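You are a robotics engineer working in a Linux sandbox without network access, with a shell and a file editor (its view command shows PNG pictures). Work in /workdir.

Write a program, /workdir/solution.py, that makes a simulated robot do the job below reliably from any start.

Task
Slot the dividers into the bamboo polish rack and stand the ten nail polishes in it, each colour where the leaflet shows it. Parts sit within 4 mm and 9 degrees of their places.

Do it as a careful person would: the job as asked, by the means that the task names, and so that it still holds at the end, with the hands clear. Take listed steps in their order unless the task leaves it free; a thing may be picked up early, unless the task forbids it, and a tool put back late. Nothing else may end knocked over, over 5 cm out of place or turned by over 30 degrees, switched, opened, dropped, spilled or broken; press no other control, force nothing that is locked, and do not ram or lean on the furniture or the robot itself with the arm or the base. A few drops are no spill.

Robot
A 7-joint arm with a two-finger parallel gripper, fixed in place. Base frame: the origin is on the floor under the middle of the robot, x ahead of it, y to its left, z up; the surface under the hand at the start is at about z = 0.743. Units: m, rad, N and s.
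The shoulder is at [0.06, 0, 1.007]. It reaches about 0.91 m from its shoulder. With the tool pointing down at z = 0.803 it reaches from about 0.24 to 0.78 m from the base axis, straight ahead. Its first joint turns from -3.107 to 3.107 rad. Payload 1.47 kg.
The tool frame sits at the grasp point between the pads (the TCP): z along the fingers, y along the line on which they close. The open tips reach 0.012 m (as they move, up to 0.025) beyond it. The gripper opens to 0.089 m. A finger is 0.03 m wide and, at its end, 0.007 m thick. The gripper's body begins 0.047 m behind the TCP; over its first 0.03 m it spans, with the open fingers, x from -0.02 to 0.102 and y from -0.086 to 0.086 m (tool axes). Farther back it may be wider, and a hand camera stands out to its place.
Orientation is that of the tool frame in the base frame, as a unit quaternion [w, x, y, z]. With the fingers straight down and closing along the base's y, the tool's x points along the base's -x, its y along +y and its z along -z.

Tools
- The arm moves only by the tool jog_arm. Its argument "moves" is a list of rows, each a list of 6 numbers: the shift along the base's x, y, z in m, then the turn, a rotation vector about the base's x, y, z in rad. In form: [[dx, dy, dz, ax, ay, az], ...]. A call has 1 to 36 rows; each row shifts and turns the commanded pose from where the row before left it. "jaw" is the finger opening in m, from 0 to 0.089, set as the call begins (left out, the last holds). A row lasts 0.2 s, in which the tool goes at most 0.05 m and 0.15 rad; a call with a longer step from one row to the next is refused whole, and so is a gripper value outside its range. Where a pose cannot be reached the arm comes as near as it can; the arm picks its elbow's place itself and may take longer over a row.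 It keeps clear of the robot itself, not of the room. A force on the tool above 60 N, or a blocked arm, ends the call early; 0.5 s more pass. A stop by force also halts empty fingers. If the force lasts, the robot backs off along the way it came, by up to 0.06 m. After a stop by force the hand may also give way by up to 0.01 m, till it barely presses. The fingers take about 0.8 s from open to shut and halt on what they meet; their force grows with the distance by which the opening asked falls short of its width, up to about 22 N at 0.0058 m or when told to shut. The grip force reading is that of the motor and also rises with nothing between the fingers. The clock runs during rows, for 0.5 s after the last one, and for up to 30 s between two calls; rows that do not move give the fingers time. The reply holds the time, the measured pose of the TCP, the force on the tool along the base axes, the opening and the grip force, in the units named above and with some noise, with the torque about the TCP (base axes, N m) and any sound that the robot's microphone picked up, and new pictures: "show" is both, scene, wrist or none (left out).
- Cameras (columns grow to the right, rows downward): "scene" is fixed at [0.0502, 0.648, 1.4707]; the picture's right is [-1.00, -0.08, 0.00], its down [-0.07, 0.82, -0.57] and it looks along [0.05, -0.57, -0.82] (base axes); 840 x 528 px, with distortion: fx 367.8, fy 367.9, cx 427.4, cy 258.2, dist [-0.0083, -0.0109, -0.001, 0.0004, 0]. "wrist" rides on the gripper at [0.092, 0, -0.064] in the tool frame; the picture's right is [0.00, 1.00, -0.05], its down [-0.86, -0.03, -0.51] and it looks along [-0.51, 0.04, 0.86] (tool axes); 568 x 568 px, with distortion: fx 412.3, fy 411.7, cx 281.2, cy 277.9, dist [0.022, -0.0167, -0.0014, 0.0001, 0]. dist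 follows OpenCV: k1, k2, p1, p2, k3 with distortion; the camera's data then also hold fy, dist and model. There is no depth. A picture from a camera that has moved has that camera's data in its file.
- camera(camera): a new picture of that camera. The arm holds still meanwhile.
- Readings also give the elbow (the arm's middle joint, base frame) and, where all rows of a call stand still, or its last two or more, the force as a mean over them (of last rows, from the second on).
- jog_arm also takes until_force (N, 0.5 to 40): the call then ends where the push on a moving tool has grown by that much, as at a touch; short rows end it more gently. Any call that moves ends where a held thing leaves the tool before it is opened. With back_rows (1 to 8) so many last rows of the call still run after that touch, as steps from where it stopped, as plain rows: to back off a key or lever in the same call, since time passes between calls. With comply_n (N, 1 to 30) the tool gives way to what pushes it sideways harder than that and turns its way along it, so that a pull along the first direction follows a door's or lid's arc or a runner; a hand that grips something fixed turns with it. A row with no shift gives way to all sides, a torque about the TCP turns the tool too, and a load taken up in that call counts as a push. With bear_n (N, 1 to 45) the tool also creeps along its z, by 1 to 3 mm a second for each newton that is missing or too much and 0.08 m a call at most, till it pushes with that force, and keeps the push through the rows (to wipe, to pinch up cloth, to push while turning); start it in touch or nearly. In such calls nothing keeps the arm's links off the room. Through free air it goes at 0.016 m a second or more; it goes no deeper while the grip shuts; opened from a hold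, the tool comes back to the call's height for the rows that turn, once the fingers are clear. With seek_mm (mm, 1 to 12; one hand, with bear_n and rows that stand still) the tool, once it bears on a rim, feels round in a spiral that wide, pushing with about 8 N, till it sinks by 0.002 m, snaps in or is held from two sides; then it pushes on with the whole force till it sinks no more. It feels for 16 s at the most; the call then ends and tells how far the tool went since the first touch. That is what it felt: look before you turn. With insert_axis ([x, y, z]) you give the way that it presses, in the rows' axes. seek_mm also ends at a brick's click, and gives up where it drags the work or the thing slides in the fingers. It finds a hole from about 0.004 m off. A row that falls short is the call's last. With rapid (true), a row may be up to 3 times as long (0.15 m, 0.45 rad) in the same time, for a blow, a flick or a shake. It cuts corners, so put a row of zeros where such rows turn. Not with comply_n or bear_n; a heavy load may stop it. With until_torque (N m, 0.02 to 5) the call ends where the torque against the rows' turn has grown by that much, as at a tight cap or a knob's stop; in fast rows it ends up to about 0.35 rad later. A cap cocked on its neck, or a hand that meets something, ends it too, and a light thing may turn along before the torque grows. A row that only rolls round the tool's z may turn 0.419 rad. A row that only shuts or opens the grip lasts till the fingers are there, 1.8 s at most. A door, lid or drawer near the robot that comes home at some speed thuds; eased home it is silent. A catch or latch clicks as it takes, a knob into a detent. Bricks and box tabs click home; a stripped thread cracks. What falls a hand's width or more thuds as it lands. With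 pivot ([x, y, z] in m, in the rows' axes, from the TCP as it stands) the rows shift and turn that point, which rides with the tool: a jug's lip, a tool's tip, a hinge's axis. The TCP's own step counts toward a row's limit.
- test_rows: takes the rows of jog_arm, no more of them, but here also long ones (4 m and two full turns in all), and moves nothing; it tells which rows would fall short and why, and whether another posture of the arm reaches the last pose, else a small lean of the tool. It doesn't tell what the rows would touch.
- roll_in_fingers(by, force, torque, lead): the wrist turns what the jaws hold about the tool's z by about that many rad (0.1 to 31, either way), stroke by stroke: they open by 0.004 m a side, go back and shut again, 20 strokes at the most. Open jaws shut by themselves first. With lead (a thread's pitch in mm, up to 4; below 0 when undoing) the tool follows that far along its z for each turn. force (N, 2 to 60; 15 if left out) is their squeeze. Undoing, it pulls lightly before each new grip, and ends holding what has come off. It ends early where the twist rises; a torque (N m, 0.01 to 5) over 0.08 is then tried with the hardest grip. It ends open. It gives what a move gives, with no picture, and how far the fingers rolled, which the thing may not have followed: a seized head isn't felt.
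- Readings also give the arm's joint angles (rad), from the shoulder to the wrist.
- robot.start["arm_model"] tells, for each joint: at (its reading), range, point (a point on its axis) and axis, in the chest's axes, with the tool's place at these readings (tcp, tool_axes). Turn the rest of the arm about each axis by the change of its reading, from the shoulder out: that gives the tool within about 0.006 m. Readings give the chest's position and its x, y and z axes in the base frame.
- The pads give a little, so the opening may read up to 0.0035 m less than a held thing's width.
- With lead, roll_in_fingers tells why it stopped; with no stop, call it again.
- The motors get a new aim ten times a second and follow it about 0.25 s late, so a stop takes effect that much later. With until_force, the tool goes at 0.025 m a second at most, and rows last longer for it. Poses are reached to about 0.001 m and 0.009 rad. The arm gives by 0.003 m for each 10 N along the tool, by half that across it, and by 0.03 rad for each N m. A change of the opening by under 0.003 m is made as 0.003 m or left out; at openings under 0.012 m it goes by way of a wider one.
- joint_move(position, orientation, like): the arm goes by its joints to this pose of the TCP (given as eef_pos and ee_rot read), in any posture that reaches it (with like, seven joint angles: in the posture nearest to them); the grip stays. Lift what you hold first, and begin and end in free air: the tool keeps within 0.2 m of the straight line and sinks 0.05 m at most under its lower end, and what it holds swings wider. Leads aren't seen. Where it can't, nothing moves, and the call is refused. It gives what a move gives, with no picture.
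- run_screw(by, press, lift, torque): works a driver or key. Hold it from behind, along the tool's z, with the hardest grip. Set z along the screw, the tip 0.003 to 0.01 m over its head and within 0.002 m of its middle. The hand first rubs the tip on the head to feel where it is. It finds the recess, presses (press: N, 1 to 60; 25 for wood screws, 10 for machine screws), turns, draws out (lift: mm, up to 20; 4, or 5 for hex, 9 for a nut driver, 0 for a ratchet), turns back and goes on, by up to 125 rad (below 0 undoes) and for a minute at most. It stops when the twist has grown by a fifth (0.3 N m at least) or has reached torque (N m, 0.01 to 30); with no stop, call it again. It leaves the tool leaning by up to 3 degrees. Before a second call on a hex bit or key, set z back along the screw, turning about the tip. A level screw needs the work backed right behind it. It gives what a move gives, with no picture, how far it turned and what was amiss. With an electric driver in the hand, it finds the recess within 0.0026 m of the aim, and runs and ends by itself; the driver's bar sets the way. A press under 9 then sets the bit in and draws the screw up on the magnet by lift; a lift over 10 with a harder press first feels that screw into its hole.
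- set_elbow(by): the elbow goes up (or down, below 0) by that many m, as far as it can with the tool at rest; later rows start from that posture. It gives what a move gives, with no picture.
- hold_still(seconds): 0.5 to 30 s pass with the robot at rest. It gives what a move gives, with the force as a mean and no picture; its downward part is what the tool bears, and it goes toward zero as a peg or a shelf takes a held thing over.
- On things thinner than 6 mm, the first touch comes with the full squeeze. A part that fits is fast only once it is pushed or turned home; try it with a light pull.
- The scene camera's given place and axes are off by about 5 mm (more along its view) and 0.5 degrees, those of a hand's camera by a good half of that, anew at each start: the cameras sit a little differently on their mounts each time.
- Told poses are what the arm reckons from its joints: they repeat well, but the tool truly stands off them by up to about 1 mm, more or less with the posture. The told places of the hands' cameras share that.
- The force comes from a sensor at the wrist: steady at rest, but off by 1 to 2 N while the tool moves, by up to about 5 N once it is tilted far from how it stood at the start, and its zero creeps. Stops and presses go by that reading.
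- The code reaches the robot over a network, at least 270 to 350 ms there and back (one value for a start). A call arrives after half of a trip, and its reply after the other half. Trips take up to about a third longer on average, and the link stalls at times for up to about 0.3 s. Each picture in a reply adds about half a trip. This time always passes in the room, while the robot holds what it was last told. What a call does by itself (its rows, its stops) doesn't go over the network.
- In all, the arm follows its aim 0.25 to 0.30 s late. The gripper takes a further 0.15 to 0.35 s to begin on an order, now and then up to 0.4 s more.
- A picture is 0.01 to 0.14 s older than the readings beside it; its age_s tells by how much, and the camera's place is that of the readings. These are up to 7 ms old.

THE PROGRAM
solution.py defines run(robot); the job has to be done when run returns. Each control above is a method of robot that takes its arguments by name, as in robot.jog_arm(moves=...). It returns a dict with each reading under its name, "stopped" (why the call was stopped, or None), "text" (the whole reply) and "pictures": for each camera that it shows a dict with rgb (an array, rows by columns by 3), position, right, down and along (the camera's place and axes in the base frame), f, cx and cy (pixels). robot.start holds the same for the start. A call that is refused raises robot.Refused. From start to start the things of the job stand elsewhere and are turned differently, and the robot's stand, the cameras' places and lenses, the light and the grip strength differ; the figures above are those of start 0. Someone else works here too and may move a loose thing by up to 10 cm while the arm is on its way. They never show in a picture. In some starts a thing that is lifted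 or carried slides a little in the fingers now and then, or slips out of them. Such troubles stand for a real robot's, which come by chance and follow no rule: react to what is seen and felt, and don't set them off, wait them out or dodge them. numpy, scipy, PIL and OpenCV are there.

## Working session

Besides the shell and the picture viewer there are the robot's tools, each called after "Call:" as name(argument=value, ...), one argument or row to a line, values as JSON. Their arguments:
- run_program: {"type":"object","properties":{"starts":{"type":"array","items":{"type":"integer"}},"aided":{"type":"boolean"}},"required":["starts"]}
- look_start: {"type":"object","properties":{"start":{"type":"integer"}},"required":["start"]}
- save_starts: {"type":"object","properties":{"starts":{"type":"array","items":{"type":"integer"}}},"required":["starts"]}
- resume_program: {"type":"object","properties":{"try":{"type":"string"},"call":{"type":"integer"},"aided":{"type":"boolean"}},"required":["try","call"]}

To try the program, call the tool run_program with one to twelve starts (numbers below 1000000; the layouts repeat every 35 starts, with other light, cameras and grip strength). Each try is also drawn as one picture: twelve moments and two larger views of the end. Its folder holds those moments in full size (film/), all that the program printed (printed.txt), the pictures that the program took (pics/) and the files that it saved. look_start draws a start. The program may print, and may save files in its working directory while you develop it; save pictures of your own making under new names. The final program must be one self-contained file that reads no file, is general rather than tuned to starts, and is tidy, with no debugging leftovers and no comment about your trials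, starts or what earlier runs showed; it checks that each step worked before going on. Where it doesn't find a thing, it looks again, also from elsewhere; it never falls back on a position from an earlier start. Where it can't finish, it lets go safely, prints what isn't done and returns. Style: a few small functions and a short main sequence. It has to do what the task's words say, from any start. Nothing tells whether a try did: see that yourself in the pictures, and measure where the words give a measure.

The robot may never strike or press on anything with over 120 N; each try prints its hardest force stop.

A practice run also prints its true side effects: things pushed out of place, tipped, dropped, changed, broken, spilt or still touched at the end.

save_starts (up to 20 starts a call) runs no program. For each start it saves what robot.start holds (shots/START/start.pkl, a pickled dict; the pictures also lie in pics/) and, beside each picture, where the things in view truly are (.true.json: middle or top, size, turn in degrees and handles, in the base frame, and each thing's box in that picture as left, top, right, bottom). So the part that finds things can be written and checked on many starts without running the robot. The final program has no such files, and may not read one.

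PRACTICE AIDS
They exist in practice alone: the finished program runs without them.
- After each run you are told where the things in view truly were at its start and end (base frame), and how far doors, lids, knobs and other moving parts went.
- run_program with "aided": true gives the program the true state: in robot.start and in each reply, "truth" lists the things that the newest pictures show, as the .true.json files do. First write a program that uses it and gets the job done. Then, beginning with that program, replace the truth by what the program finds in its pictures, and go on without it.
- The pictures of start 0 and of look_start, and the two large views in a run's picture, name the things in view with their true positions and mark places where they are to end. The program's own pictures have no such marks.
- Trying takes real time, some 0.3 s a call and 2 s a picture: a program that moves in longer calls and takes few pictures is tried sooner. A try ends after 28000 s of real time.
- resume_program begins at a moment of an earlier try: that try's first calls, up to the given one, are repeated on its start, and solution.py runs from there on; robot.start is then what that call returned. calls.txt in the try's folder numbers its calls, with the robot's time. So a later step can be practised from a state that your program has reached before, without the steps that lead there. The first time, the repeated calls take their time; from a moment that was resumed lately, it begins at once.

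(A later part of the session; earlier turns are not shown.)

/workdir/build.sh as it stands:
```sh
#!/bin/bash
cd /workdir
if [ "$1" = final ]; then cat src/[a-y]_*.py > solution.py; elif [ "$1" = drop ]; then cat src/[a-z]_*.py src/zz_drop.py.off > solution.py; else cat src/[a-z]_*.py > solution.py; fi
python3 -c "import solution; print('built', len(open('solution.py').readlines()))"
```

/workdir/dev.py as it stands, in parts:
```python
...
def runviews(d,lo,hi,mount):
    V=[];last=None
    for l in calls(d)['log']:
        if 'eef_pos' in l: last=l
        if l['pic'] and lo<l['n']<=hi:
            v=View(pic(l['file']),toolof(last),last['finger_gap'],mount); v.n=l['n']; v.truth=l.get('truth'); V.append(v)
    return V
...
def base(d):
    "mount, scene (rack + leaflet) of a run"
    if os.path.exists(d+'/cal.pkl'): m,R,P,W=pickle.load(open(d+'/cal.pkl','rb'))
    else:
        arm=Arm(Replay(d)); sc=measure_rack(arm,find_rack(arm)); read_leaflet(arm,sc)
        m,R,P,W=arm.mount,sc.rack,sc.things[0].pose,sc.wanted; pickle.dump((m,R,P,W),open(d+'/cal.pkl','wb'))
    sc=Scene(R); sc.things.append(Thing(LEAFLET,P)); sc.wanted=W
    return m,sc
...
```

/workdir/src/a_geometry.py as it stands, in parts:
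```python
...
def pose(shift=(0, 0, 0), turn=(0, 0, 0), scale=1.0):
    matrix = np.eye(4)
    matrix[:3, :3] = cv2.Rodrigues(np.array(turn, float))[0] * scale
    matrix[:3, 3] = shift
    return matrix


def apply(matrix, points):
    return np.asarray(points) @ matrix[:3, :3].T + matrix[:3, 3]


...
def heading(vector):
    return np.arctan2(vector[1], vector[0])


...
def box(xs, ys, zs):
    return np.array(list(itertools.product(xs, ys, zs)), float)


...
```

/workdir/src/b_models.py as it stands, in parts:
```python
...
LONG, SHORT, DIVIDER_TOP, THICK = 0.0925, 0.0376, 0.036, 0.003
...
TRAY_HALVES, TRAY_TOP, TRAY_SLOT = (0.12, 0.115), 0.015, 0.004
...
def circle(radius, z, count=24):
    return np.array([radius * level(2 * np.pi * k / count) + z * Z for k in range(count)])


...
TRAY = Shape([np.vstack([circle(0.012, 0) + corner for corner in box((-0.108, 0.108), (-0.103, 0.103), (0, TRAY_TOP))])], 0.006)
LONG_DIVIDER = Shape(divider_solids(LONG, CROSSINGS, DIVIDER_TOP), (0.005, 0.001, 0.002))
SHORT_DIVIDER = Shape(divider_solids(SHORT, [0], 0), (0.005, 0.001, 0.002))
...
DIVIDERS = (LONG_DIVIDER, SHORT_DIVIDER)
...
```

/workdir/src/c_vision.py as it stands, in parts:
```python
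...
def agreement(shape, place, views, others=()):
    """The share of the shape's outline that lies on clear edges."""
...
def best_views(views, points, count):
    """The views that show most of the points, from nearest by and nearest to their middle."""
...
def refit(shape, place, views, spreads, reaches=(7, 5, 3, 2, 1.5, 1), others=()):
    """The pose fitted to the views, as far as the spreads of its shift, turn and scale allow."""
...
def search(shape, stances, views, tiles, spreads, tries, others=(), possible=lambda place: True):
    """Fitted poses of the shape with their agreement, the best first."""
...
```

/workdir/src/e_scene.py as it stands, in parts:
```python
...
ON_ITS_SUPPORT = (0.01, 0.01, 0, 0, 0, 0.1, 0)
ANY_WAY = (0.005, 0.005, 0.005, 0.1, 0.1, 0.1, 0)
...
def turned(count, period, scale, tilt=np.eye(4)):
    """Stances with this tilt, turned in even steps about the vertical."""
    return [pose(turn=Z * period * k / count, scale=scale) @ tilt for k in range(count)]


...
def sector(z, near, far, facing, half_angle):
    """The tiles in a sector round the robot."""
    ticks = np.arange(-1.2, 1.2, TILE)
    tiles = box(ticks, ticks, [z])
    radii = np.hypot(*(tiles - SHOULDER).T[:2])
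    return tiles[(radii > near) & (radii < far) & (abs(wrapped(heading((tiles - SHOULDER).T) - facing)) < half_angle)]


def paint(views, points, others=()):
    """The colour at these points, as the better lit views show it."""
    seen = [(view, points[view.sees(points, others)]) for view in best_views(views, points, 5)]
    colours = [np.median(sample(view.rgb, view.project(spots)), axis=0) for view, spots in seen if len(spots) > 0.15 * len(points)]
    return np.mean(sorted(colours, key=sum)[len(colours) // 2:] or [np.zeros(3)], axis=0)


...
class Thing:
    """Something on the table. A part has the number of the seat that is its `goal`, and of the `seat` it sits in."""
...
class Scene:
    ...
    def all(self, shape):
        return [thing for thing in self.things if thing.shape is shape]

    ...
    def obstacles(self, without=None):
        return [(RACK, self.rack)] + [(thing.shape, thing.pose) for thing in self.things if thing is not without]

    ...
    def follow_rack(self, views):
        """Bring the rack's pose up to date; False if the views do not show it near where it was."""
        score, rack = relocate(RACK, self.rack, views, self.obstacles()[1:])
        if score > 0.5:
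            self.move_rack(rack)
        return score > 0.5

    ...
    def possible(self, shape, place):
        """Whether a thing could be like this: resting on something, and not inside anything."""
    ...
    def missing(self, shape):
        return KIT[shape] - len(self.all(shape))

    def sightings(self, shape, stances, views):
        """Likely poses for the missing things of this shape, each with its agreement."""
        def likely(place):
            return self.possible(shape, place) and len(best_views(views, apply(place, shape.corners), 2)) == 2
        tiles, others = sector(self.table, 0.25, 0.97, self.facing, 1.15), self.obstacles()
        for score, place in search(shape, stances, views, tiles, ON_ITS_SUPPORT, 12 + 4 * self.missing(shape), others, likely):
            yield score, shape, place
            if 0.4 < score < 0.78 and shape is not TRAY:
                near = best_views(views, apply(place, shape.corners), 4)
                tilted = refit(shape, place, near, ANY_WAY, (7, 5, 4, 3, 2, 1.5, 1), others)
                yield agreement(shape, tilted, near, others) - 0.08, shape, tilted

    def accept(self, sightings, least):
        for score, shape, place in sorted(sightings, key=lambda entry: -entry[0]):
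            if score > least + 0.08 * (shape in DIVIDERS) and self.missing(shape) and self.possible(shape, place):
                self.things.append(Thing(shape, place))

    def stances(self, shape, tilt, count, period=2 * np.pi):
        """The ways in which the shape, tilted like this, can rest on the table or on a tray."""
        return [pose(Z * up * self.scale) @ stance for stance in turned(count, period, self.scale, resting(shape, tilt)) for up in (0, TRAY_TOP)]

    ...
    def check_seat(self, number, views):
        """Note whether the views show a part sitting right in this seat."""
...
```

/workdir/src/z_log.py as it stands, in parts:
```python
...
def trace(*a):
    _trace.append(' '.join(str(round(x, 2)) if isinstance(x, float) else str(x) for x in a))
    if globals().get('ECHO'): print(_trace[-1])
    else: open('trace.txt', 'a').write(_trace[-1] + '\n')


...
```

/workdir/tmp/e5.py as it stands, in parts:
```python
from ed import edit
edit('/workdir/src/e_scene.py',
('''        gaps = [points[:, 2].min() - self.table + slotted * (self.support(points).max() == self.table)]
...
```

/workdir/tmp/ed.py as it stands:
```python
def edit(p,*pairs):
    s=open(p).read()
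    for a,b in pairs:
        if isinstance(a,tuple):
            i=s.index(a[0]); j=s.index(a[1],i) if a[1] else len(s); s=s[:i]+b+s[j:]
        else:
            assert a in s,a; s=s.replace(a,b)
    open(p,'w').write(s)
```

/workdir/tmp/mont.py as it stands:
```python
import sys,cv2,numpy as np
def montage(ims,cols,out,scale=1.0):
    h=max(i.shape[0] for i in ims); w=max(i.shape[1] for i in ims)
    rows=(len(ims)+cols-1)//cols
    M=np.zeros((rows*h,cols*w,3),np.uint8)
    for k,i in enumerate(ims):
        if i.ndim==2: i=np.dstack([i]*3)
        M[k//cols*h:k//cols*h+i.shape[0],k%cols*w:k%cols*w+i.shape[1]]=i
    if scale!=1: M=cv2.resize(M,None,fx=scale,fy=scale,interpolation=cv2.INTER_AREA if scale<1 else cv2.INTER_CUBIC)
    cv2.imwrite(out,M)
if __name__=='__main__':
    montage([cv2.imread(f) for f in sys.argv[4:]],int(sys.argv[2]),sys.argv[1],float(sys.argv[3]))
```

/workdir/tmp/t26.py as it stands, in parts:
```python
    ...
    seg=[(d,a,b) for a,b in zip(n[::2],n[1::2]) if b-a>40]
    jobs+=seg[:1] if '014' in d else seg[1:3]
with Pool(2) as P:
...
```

```bash
cd /workdir && sleep 120; cat tmp/t26.out
```

```text
014_start176 33 True 140s | B 10 true>=0.76 false<=0.39 | S 4 true>=0.78 false<=0.76 | L 1 true>=0.76 false<=0.66
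014_start177 33 True 16s | B 10 true>=0.74 false<=0.36 | S 4 true>=0.81 false<=0.66 | L 1 true>=0.78 false<=0.65
014_start178 33 False 192s | B 10 true>=0.77 false<=0.41 | S 2 true>=0.78 false<=0.72 | L 1 true>=0.75 false<=0.65
014_start179 33 True 23s | B 10 true>=0.74 false<=0.52 | S 4 true>=0.81 false<=0.61 | L 1 true>=0.85 false<=0.73
014_start180 33 True 75s | B 10 true>=0.74 false<=0.37 | S 4 true>=0.74 false<=0.73 | L 1 true>=0.82 false<=0.66
014_start182 33 True 14s | B 10 true>=0.81 false<=0.44 | S 4 true>=0.81 false<=0.60 | L 1 true>=0.85 false<=0.74
014_start184 39 False 136s | B 10 true>=0.70 false<=0.38 | S 4 true>=0.79 false<=0.74 | L 1 true>=0.72 false<=0.61
014_start185 33 True 170s | B 10 true>=0.70 false<=0.32 | S 4 true>=0.76 false<=0.65 | L 1 true>=0.74 false<=0.61
014_start206 33 True 24s | B 10 true>=0.75 false<=0.57 | S 4 true>=0.82 false<=0.66 | L 1 true>=0.83 false<=0.66
014_start208 33 True 23s | B 10 true>=0.71 false<=0.62 | S 4 true>=0.79 false<=0.56 | L 1 true>=0.85 false<=0.72
014_start209 39 True 32s | B 10 true>=0.76 false<=0.59 | S 4 true>=0.84 false<=0.65 | L 1 true>=0.79 false<=0.64
014_start218 33 True 16s | B 10 true>=0.71 false<=0.35 | S 4 true>=0.84 false<=0.63 | L 1 true>=0.84 false<=0.67
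015_start186 137 True 95s | B 10 true>=0.75 false<=0.39 | S 4 true>=0.75 false<=0.66 | L 1 true>=0.91 false<=0.74
015_start186 283 False 69s | B 10 true>=0.75 false<=0.41 | S 2 true>=0.73 false<=0.66
015_start189 95 True 43s | B 10 true>=0.77 false<=0.31 | S 4 true>=0.81 false<=0.65 | L 1 true>=0.92 false<=0.74
015_start189 220 True 28s | B 10 true>=0.75 false<=0.36 | S 3 true>=0.81 false<=0.69
015_start190 215 False 87s | B 10 true>=0.62 false<=0.44 | S 1 true>=0.76 false<=0.55
015_start190 360 False 26s | B 10 true>=0.62 false<=0.44
015_start192 198 False 74s | B 10 true>=0.70 false<=0.33 | S 2 true>=0.71 false<=0.64
015_start192 342 True 28s | B 10 true>=0.70 false<=0.37 | S 1 true>=0.90 false<=0.49
015_start193 101 True 53s | B 10 true>=0.74 false<=0.50 | S 4 true>=0.80 false<=0.58 | L 1 true>=0.93 false<=0.72
015_start193 234 True 38s | B 10 true>=0.75 false<=0.52 | S 2 true>=0.82 false<=0.66
015_start194 122 True 31s | B 10 true>=0.78 false<=0.32 | S 4 true>=0.82 false<=0.65
015_start194 203 True 32s | B 10 true>=0.78 false<=0.35 | S 3 true>=0.83 false<=0.61
015_start197 131 True 44s | B 10 true>=0.74 false<=0.33 | S 4 true>=0.79 false<=0.59 | L 1 true>=0.91 false<=0.69
015_start197 300 True 30s | B 10 true>=0.74 false<=0.41 | S 1 true>=0.86 false<=0.58
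015_start198 143 True 119s | B 10 true>=0.65 false<=0.36 | S 4 true>=0.74 false<=0.59 | L 1 true>=0.87 false<=0.70
015_start198 325 False 90s | B 10 true>=0.63 false<=0.39 | S 2 true>=0.68 false<=0.62
015_start214 180 True 41s | B 10 true>=0.72 false<=0.45 | S 1 true>=0.92 false<=0.63
015_start214 508 True 19s | B 3 true>=0.84 false<=0.52
015_start244 95 True 59s | B 10 true>=0.75 false<=0.52 | S 4 true>=0.79 false<=0.59 | L 1 true>=0.94 false<=0.75
015_start244 262 True 44s | B 10 true>=0.74 false<=0.51 | S 1 true>=0.89 false<=0.48
016_start192 194 True 29s | B 10 true>=0.70 false<=0.38 | S 2 true>=0.78 false<=0.58
016_start192 404 True 11s | B 6 true>=0.70 false<=0.36
016_start193 101 True 54s | B 10 true>=0.73 false<=0.52 | S 4 true>=0.79 false<=0.62 | L 1 true>=0.92 false<=0.73
016_start193 226 True 39s | B 10 true>=0.74 false<=0.56 | S 2 true>=0.79 false<=0.64
016_start199 95 True 65s | B 10 true>=0.68 false<=0.34 | S 4 true>=0.78 false<=0.59 | L 1 true>=0.91 false<=0.73
016_start199 262 True 32s | B 10 true>=0.69 false<=0.39 | S 1 true>=0.90 false<=0.54
016_start200 116 True 38s | B 10 true>=0.76 false<=0.43 | S 4 true>=0.80 false<=0.59
016_start200 325 True 20s | B 8 true>=0.73 false<=0.56
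016_start201 101 True 40s | B 10 true>=0.78 false<=0.41 | S 4 true>=0.78 false<=0.62 | L 1 true>=0.94 false<=0.77
016_start201 149 True 41s | B 10 true>=0.78 false<=0.41 | S 4 true>=0.77 false<=0.61 | L 1 true>=0.94 false<=0.77
```

```bash
cd /workdir && kill -- -$(cat /tmp/bash_jobs.1000/fe1d401efe95/pid) 2>/dev/null; cat > tmp/t27.py <<'E'
exec(open('/workdir/dev.py').read())
from multiprocessing import Pool
cv2.setNumThreads(1)
def job(a):
    d,lo,hi=a; m,sc=base(d); V=runviews(d,lo,hi,m)[:16]; sc.follow_rack(V[:4])
    T=[t for v in V for t in v.truth or [] if 'centre' in t]
    for n in range(5): sc.check_seat(n,V[:4])
    sc.accept(sc.sightings(TRAY, turned(45, np.pi, sc.scale), V), .6)
    slotted = [pose(Z * TRAY_SLOT, Z * heading(tray.pose[:3, axis]), sc.scale) for tray in sc.all(TRAY) for axis in (0, 1)]
    out='%s %d T%d'%(d[-12:],lo,len(sc.all(TRAY)))
    grey=np.mean([paint(V,apply(t.pose,circle(.07,TRAY_TOP))).sum() for t in sc.all(TRAY)])
    for nm,shape in (('S',SHORT_DIVIDER),('L',LONG_DIVIDER)):
        if not sc.missing(shape): continue
        R=[]
        for s,sh,p in sorted(sc.sightings(shape,slotted,V),key=lambda r:-r[0]):
            e={k:min([np.linalg.norm(apply(p,shape.middle)-t['centre']) for t in T if k in t['name']]+[1]) for k in ('long div','short div')}
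            c=apply(p,shape.middle)
            if s>.55 and all(np.linalg.norm(c-q[3])>.025 for q in R) and not (nm=='S' and e['long div']<.09) and sc.possible(shape,p):
                h=shape.corners[:,0].max()-.01
                b=[paint(V,apply(p,box((x-.002,x,x+.002),[0],[DIVIDER_TOP-.001])),sc.obstacles()).sum()/grey for x in np.linspace(-h,h,10)]
                R.append((e['long div' if nm=='L' else 'short div']<.006,s,min(b),c,len(best_views(V,apply(p,shape.corners),9))))
        out+=' | '+nm+' true '+' '.join('%.0f/%.2f/%d'%(r[1]*100,r[2],r[4]) for r in R if r[0])+' false '+' '.join(['%.0f/%.2f'%(r[1]*100,r[2]) for r in sorted(R,key=lambda r:-r[2]) if not r[0]][:2])
    return out
jobs=[]
for d in sorted(glob.glob('runs/01[456]_*')):
    n=[int(l.split()[0]) for l in open(d+'/trace.txt') if ' STOCK' in l or ' stock:' in l]
    seg=[(d,a,b) for a,b in zip(n[::2],n[1::2]) if b-a>40]
    jobs+=seg[:1] if '014' in d else seg[1:2] if d[-12:] not in ('016_start244','016_start192','016_start193') else []
with Pool(2) as P:
    for r in P.imap(job,jobs): print(r,flush=True)
E
timeout 570 python3 tmp/t27.py
```

```text
014_start176 33 T2 | S true 84/1.85/5 84/1.94/7 83/1.83/6 78/1.89/6 false 59/1.01 64/0.97 | L true 76/1.65/4 false 62/1.05 56/1.02
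014_start177 33 T2 | S true 82/2.14/6 82/2.02/7 81/2.15/8 81/2.25/6 false 66/0.97 65/0.89 | L true 78/1.58/4 false 65/1.15 60/1.08
014_start178 33 T2 | S true 83/2.10/3 78/1.96/5 false 60/1.06 56/1.02 | L true 75/1.78/4 false 58/1.17 65/1.15
014_start179 33 T2 | S true 85/1.87/7 84/1.84/8 82/1.92/5 81/2.07/6 false 57/1.07 60/1.05 | L true 85/1.68/3 false 57/1.10 57/1.00
014_start180 33 T2 | S true 83/2.10/4 82/2.08/4 76/2.07/5 74/1.84/5 false  | L true 82/1.95/2 false 57/1.09 56/1.06
014_start182 33 T2 | S true 87/1.92/8 84/1.98/8 83/2.24/4 81/2.15/4 false 57/1.04 60/1.01 | L true 85/1.72/2 false 59/1.11 63/0.90
014_start184 39 T2 | S true 84/1.77/8 82/1.82/7 80/1.80/6 79/1.77/5 false 56/1.12 61/1.08 | L true 72/1.51/5 false 60/1.07 56/1.00
014_start185 33 T2 | S true 82/1.93/5 81/1.96/5 76/1.92/5 76/1.85/5 false  | L true 74/1.72/3 false 57/1.03 61/0.69
014_start206 33 T2 | S true 85/1.83/4 85/1.94/6 84/1.94/6 82/1.78/8 false 66/1.00 | L true 83/1.63/6 false 58/1.02 62/0.98
014_start208 33 T2 | S true 80/2.00/9 79/1.84/9 79/1.99/4 79/2.03/2 false  | L true 85/1.72/2 false 65/1.08 62/1.07
014_start209 39 T2 | S true 84/2.08/7 84/2.27/7 84/2.27/7 84/2.01/6 false 63/1.10 56/1.09 | L true 79/1.79/5 false 64/1.12 59/1.10
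014_start218 33 T2 | S true 86/2.11/5 85/1.97/7 85/1.89/7 84/1.87/6 false 62/0.94 | L true 84/1.72/3 false 67/1.09 58/1.04
015_start186 137 T2 | S true 82/1.73/5 82/1.69/2 81/1.79/2 75/1.81/4 false 57/1.02 56/0.71 | L true  false 66/1.06 61/1.05
015_start189 95 T2 | S true 85/1.76/6 83/1.79/7 81/1.80/4 81/1.88/5 false 58/1.09 | L true  false 58/1.12 59/1.11
015_start190 215 T2 | S true  false 
015_start192 198 T2 | S true 71/1.90/4 false 
015_start193 101 T2 | S true 87/1.57/6 85/1.56/5 82/1.55/6 80/1.56/7 false 58/0.89 | L true  false 56/0.90
015_start194 122 T2 | S true 86/1.82/7 82/1.80/9 82/1.86/4 false 59/0.88
015_start197 131 T2 | S true 83/2.17/4 82/1.87/4 81/1.94/4 79/2.01/5 false 57/1.04 56/0.94 | L true  false 
015_start198 143 T2 | S true 81/1.73/3 77/1.86/3 76/1.69/5 74/1.76/4 false 58/1.07 | L true  false 56/1.07
015_start214 180 T2 | S true  false 56/0.76 55/0.75
015_start244 95 T2 | S true 84/1.73/6 81/1.94/6 80/1.89/7 79/1.78/9 false 59/0.99 57/0.98 | L true  false 59/0.98
016_start199 95 T2 | S true 85/1.86/7 84/1.82/6 79/1.70/7 78/1.93/5 false 59/1.07 58/1.04 | L true  false 62/1.05 57/1.03
016_start200 116 T2 | S true 84/1.79/6 83/1.69/7 80/1.81/7 false 59/0.92
016_start201 101 T2 | S true 82/1.90/2 80/1.68/2 79/1.62/3 78/1.89/3 false 62/0.97 59/0.77 | L true  false 63/1.02 56/0.78
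016_start202 180 T2 | S true 72/1.73/4 false 
016_start203 98 T2 | S true 84/1.88/5 81/2.10/5 79/1.85/8 78/2.17/4 false 63/1.01 61/1.00 | L true 69/1.01/4 false 56/1.07 57/1.00
```

```bash
cd /workdir && cat > tmp/e6.py <<'E'
from ed import edit
edit('/workdir/src/e_scene.py',
(('    def sightings(self','    def stances(self'),'''    def is_pale(self, divider, place, views):
        """Whether the divider's upper edge is much lighter than the trays all along."""
        trays = [paint(views, apply(tray.pose, circle(0.07, TRAY_TOP))).sum() for tray in self.all(TRAY)]
        half, others = divider.corners[:, 0].max() - 0.01, self.obstacles()
        spots = [apply(place, box((x - 0.002, x, x + 0.002), [0], [DIVIDER_TOP - 0.001])) for x in np.linspace(-half, half, 10)]
        return all(paint(views, spot, others).sum() > 1.3 * np.mean(trays or 0) for spot in spots)

    def sightings(self, shape, stances, views):
        """Likely poses for the missing things of this shape, each with a score."""
        tiles, others = sector(self.table, 0.25, 0.97, self.facing, 1.15), self.obstacles()
        found = search(shape, stances, views, tiles, ON_ITS_SUPPORT, 16 + 4 * self.missing(shape), others, functools.partial(self.possible, shape))
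        for place in [place for score, place in found if 0.4 < score < 0.78 and shape is not TRAY]:
            near = best_views(views, apply(place, shape.corners), 4)
            tilted = refit(shape, place, near, ANY_WAY, (7, 5, 4, 3, 2, 1.5, 1), others)
            found.append((agreement(shape, tilted, near, others) - 0.08, tilted))
        return [(score - 0.22 * (shape in DIVIDERS and not self.is_pale(shape, place, views)), shape, place) for score, place in found if score > 0.5]

    def accept(self, sightings, least):
        for score, shape, place in sorted(sightings, key=lambda entry: -entry[0]):
            if score > least and self.missing(shape) and self.possible(shape, place):
                self.things.append(Thing(shape, place))

'''))
E
cd tmp && python3 e6.py && cd .. && sed -i "s/seg\[1:3\]/seg[1:2]/" tmp/t26.py && (timeout 575 python3 tmp/t26.py > tmp/t26.out 2>&1; cut -c1-140 tmp/t26.out)
```

```text
014_start176 33 True 37s | B 10 true>=0.76 false<=0.00 | S 4 true>=0.78 false<=0.42 | L 1 true>=0.76 false<=0.40
014_start177 33 True 36s | B 10 true>=0.74 false<=0.51 | S 4 true>=0.81 false<=0.44 | L 1 true>=0.78 false<=0.43
014_start178 33 True 35s | B 10 true>=0.77 false<=0.00 | S 4 true>=0.74 false<=0.38 | L 1 true>=0.75 false<=0.43
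014_start179 33 True 53s | B 10 true>=0.74 false<=0.52 | S 4 true>=0.81 false<=0.39 | L 1 true>=0.85 false<=0.51
014_start180 33 True 34s | B 10 true>=0.74 false<=0.00 | S 4 true>=0.74 false<=0.51 | L 1 true>=0.82 false<=0.44
014_start182 33 True 34s | B 10 true>=0.81 false<=0.00 | S 4 true>=0.81 false<=0.38 | L 1 true>=0.85 false<=0.52
014_start184 39 True 28s | B 10 true>=0.70 false<=0.00 | S 4 true>=0.79 false<=0.39 | L 1 true>=0.72 false<=0.39
014_start185 33 True 18s | B 10 true>=0.70 false<=0.00 | S 4 true>=0.76 false<=0.31 | L 1 true>=0.74 false<=0.39
014_start206 33 True 28s | B 10 true>=0.75 false<=0.57 | S 4 true>=0.82 false<=0.44 | L 1 true>=0.83 false<=0.44
014_start208 33 True 25s | B 10 true>=0.71 false<=0.62 | S 4 true>=0.79 false<=0.34 | L 1 true>=0.85 false<=0.50
014_start209 39 True 35s | B 10 true>=0.76 false<=0.59 | S 4 true>=0.84 false<=0.43 | L 1 true>=0.79 false<=0.42
014_start218 33 True 18s | B 10 true>=0.71 false<=0.54 | S 4 true>=0.84 false<=0.41 | L 1 true>=0.84 false<=0.45
015_start186 137 True 43s | B 10 true>=0.75 false<=0.00 | S 4 true>=0.75 false<=0.35 | L 1 true>=0.91 false<=0.52
015_start189 95 True 47s | B 10 true>=0.77 false<=0.00 | S 4 true>=0.81 false<=0.43 | L 1 true>=0.70 false<=0.52
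015_start190 215 False 46s | B 10 true>=0.62 false<=0.00 | S 1 true>=0.76 false<=0.00
015_start192 198 True 30s | B 10 true>=0.70 false<=0.00 | S 2 true>=0.71 false<=0.00
015_start193 101 True 53s | B 10 true>=0.74 false<=0.51 | S 4 true>=0.80 false<=0.36 | L 1 true>=0.93 false<=0.50
015_start194 122 True 32s | B 10 true>=0.78 false<=0.00 | S 4 true>=0.82 false<=0.43
015_start197 131 True 44s | B 10 true>=0.74 false<=0.00 | S 4 true>=0.79 false<=0.37 | L 1 true>=0.91 false<=0.47
015_start198 143 True 55s | B 10 true>=0.65 false<=0.00 | S 4 true>=0.74 false<=0.36 | L 1 true>=0.87 false<=0.48
015_start214 180 True 39s | B 10 true>=0.72 false<=0.00 | S 1 true>=0.92 false<=0.41
015_start244 95 True 57s | B 10 true>=0.75 false<=0.52 | S 4 true>=0.79 false<=0.37 | L 1 true>=0.94 false<=0.53
016_start192 194 True 29s | B 10 true>=0.70 false<=0.00 | S 2 true>=0.78 false<=0.36
016_start193 101 True 51s | B 10 true>=0.73 false<=0.52 | S 4 true>=0.79 false<=0.40 | L 1 true>=0.70 false<=0.51
016_start199 95 True 63s | B 10 true>=0.68 false<=0.00 | S 4 true>=0.78 false<=0.37 | L 1 true>=0.91 false<=0.51
016_start200 116 True 37s | B 10 true>=0.76 false<=0.00 | S 4 true>=0.80 false<=0.37
016_start201 101 True 41s | B 10 true>=0.78 false<=0.00 | S 4 true>=0.78 false<=0.40 | L 1 true>=0.94 false<=0.55
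016_start202 180 True 20s | B 10 true>=0.70 false<=0.64 | S 1 true>=0.72 false<=0.46

016_start203 184 False 209s | B 10 true>=0.68 false<=0.40 | S 4 true>=0.72 false<=0.58
016_start244 95 True 138s | B 10 true>=0.75 false<=0.56 | S 4 true>=0.78 false<=0.60 | L 1 true>=0.92 false<=0.72
016_start244 262 True 107s | B 10 true>=0.73 false<=0.55 | S 1 true>=0.91 false<=0.47
```

```bash
cd /workdir && ./build.sh && rm -rf src_v2 && cp -r src src_v2 && df -h /workdir | tail -1
```

```text
built 1306
/dev/vda        252G  5.6G   76G   7% /
```

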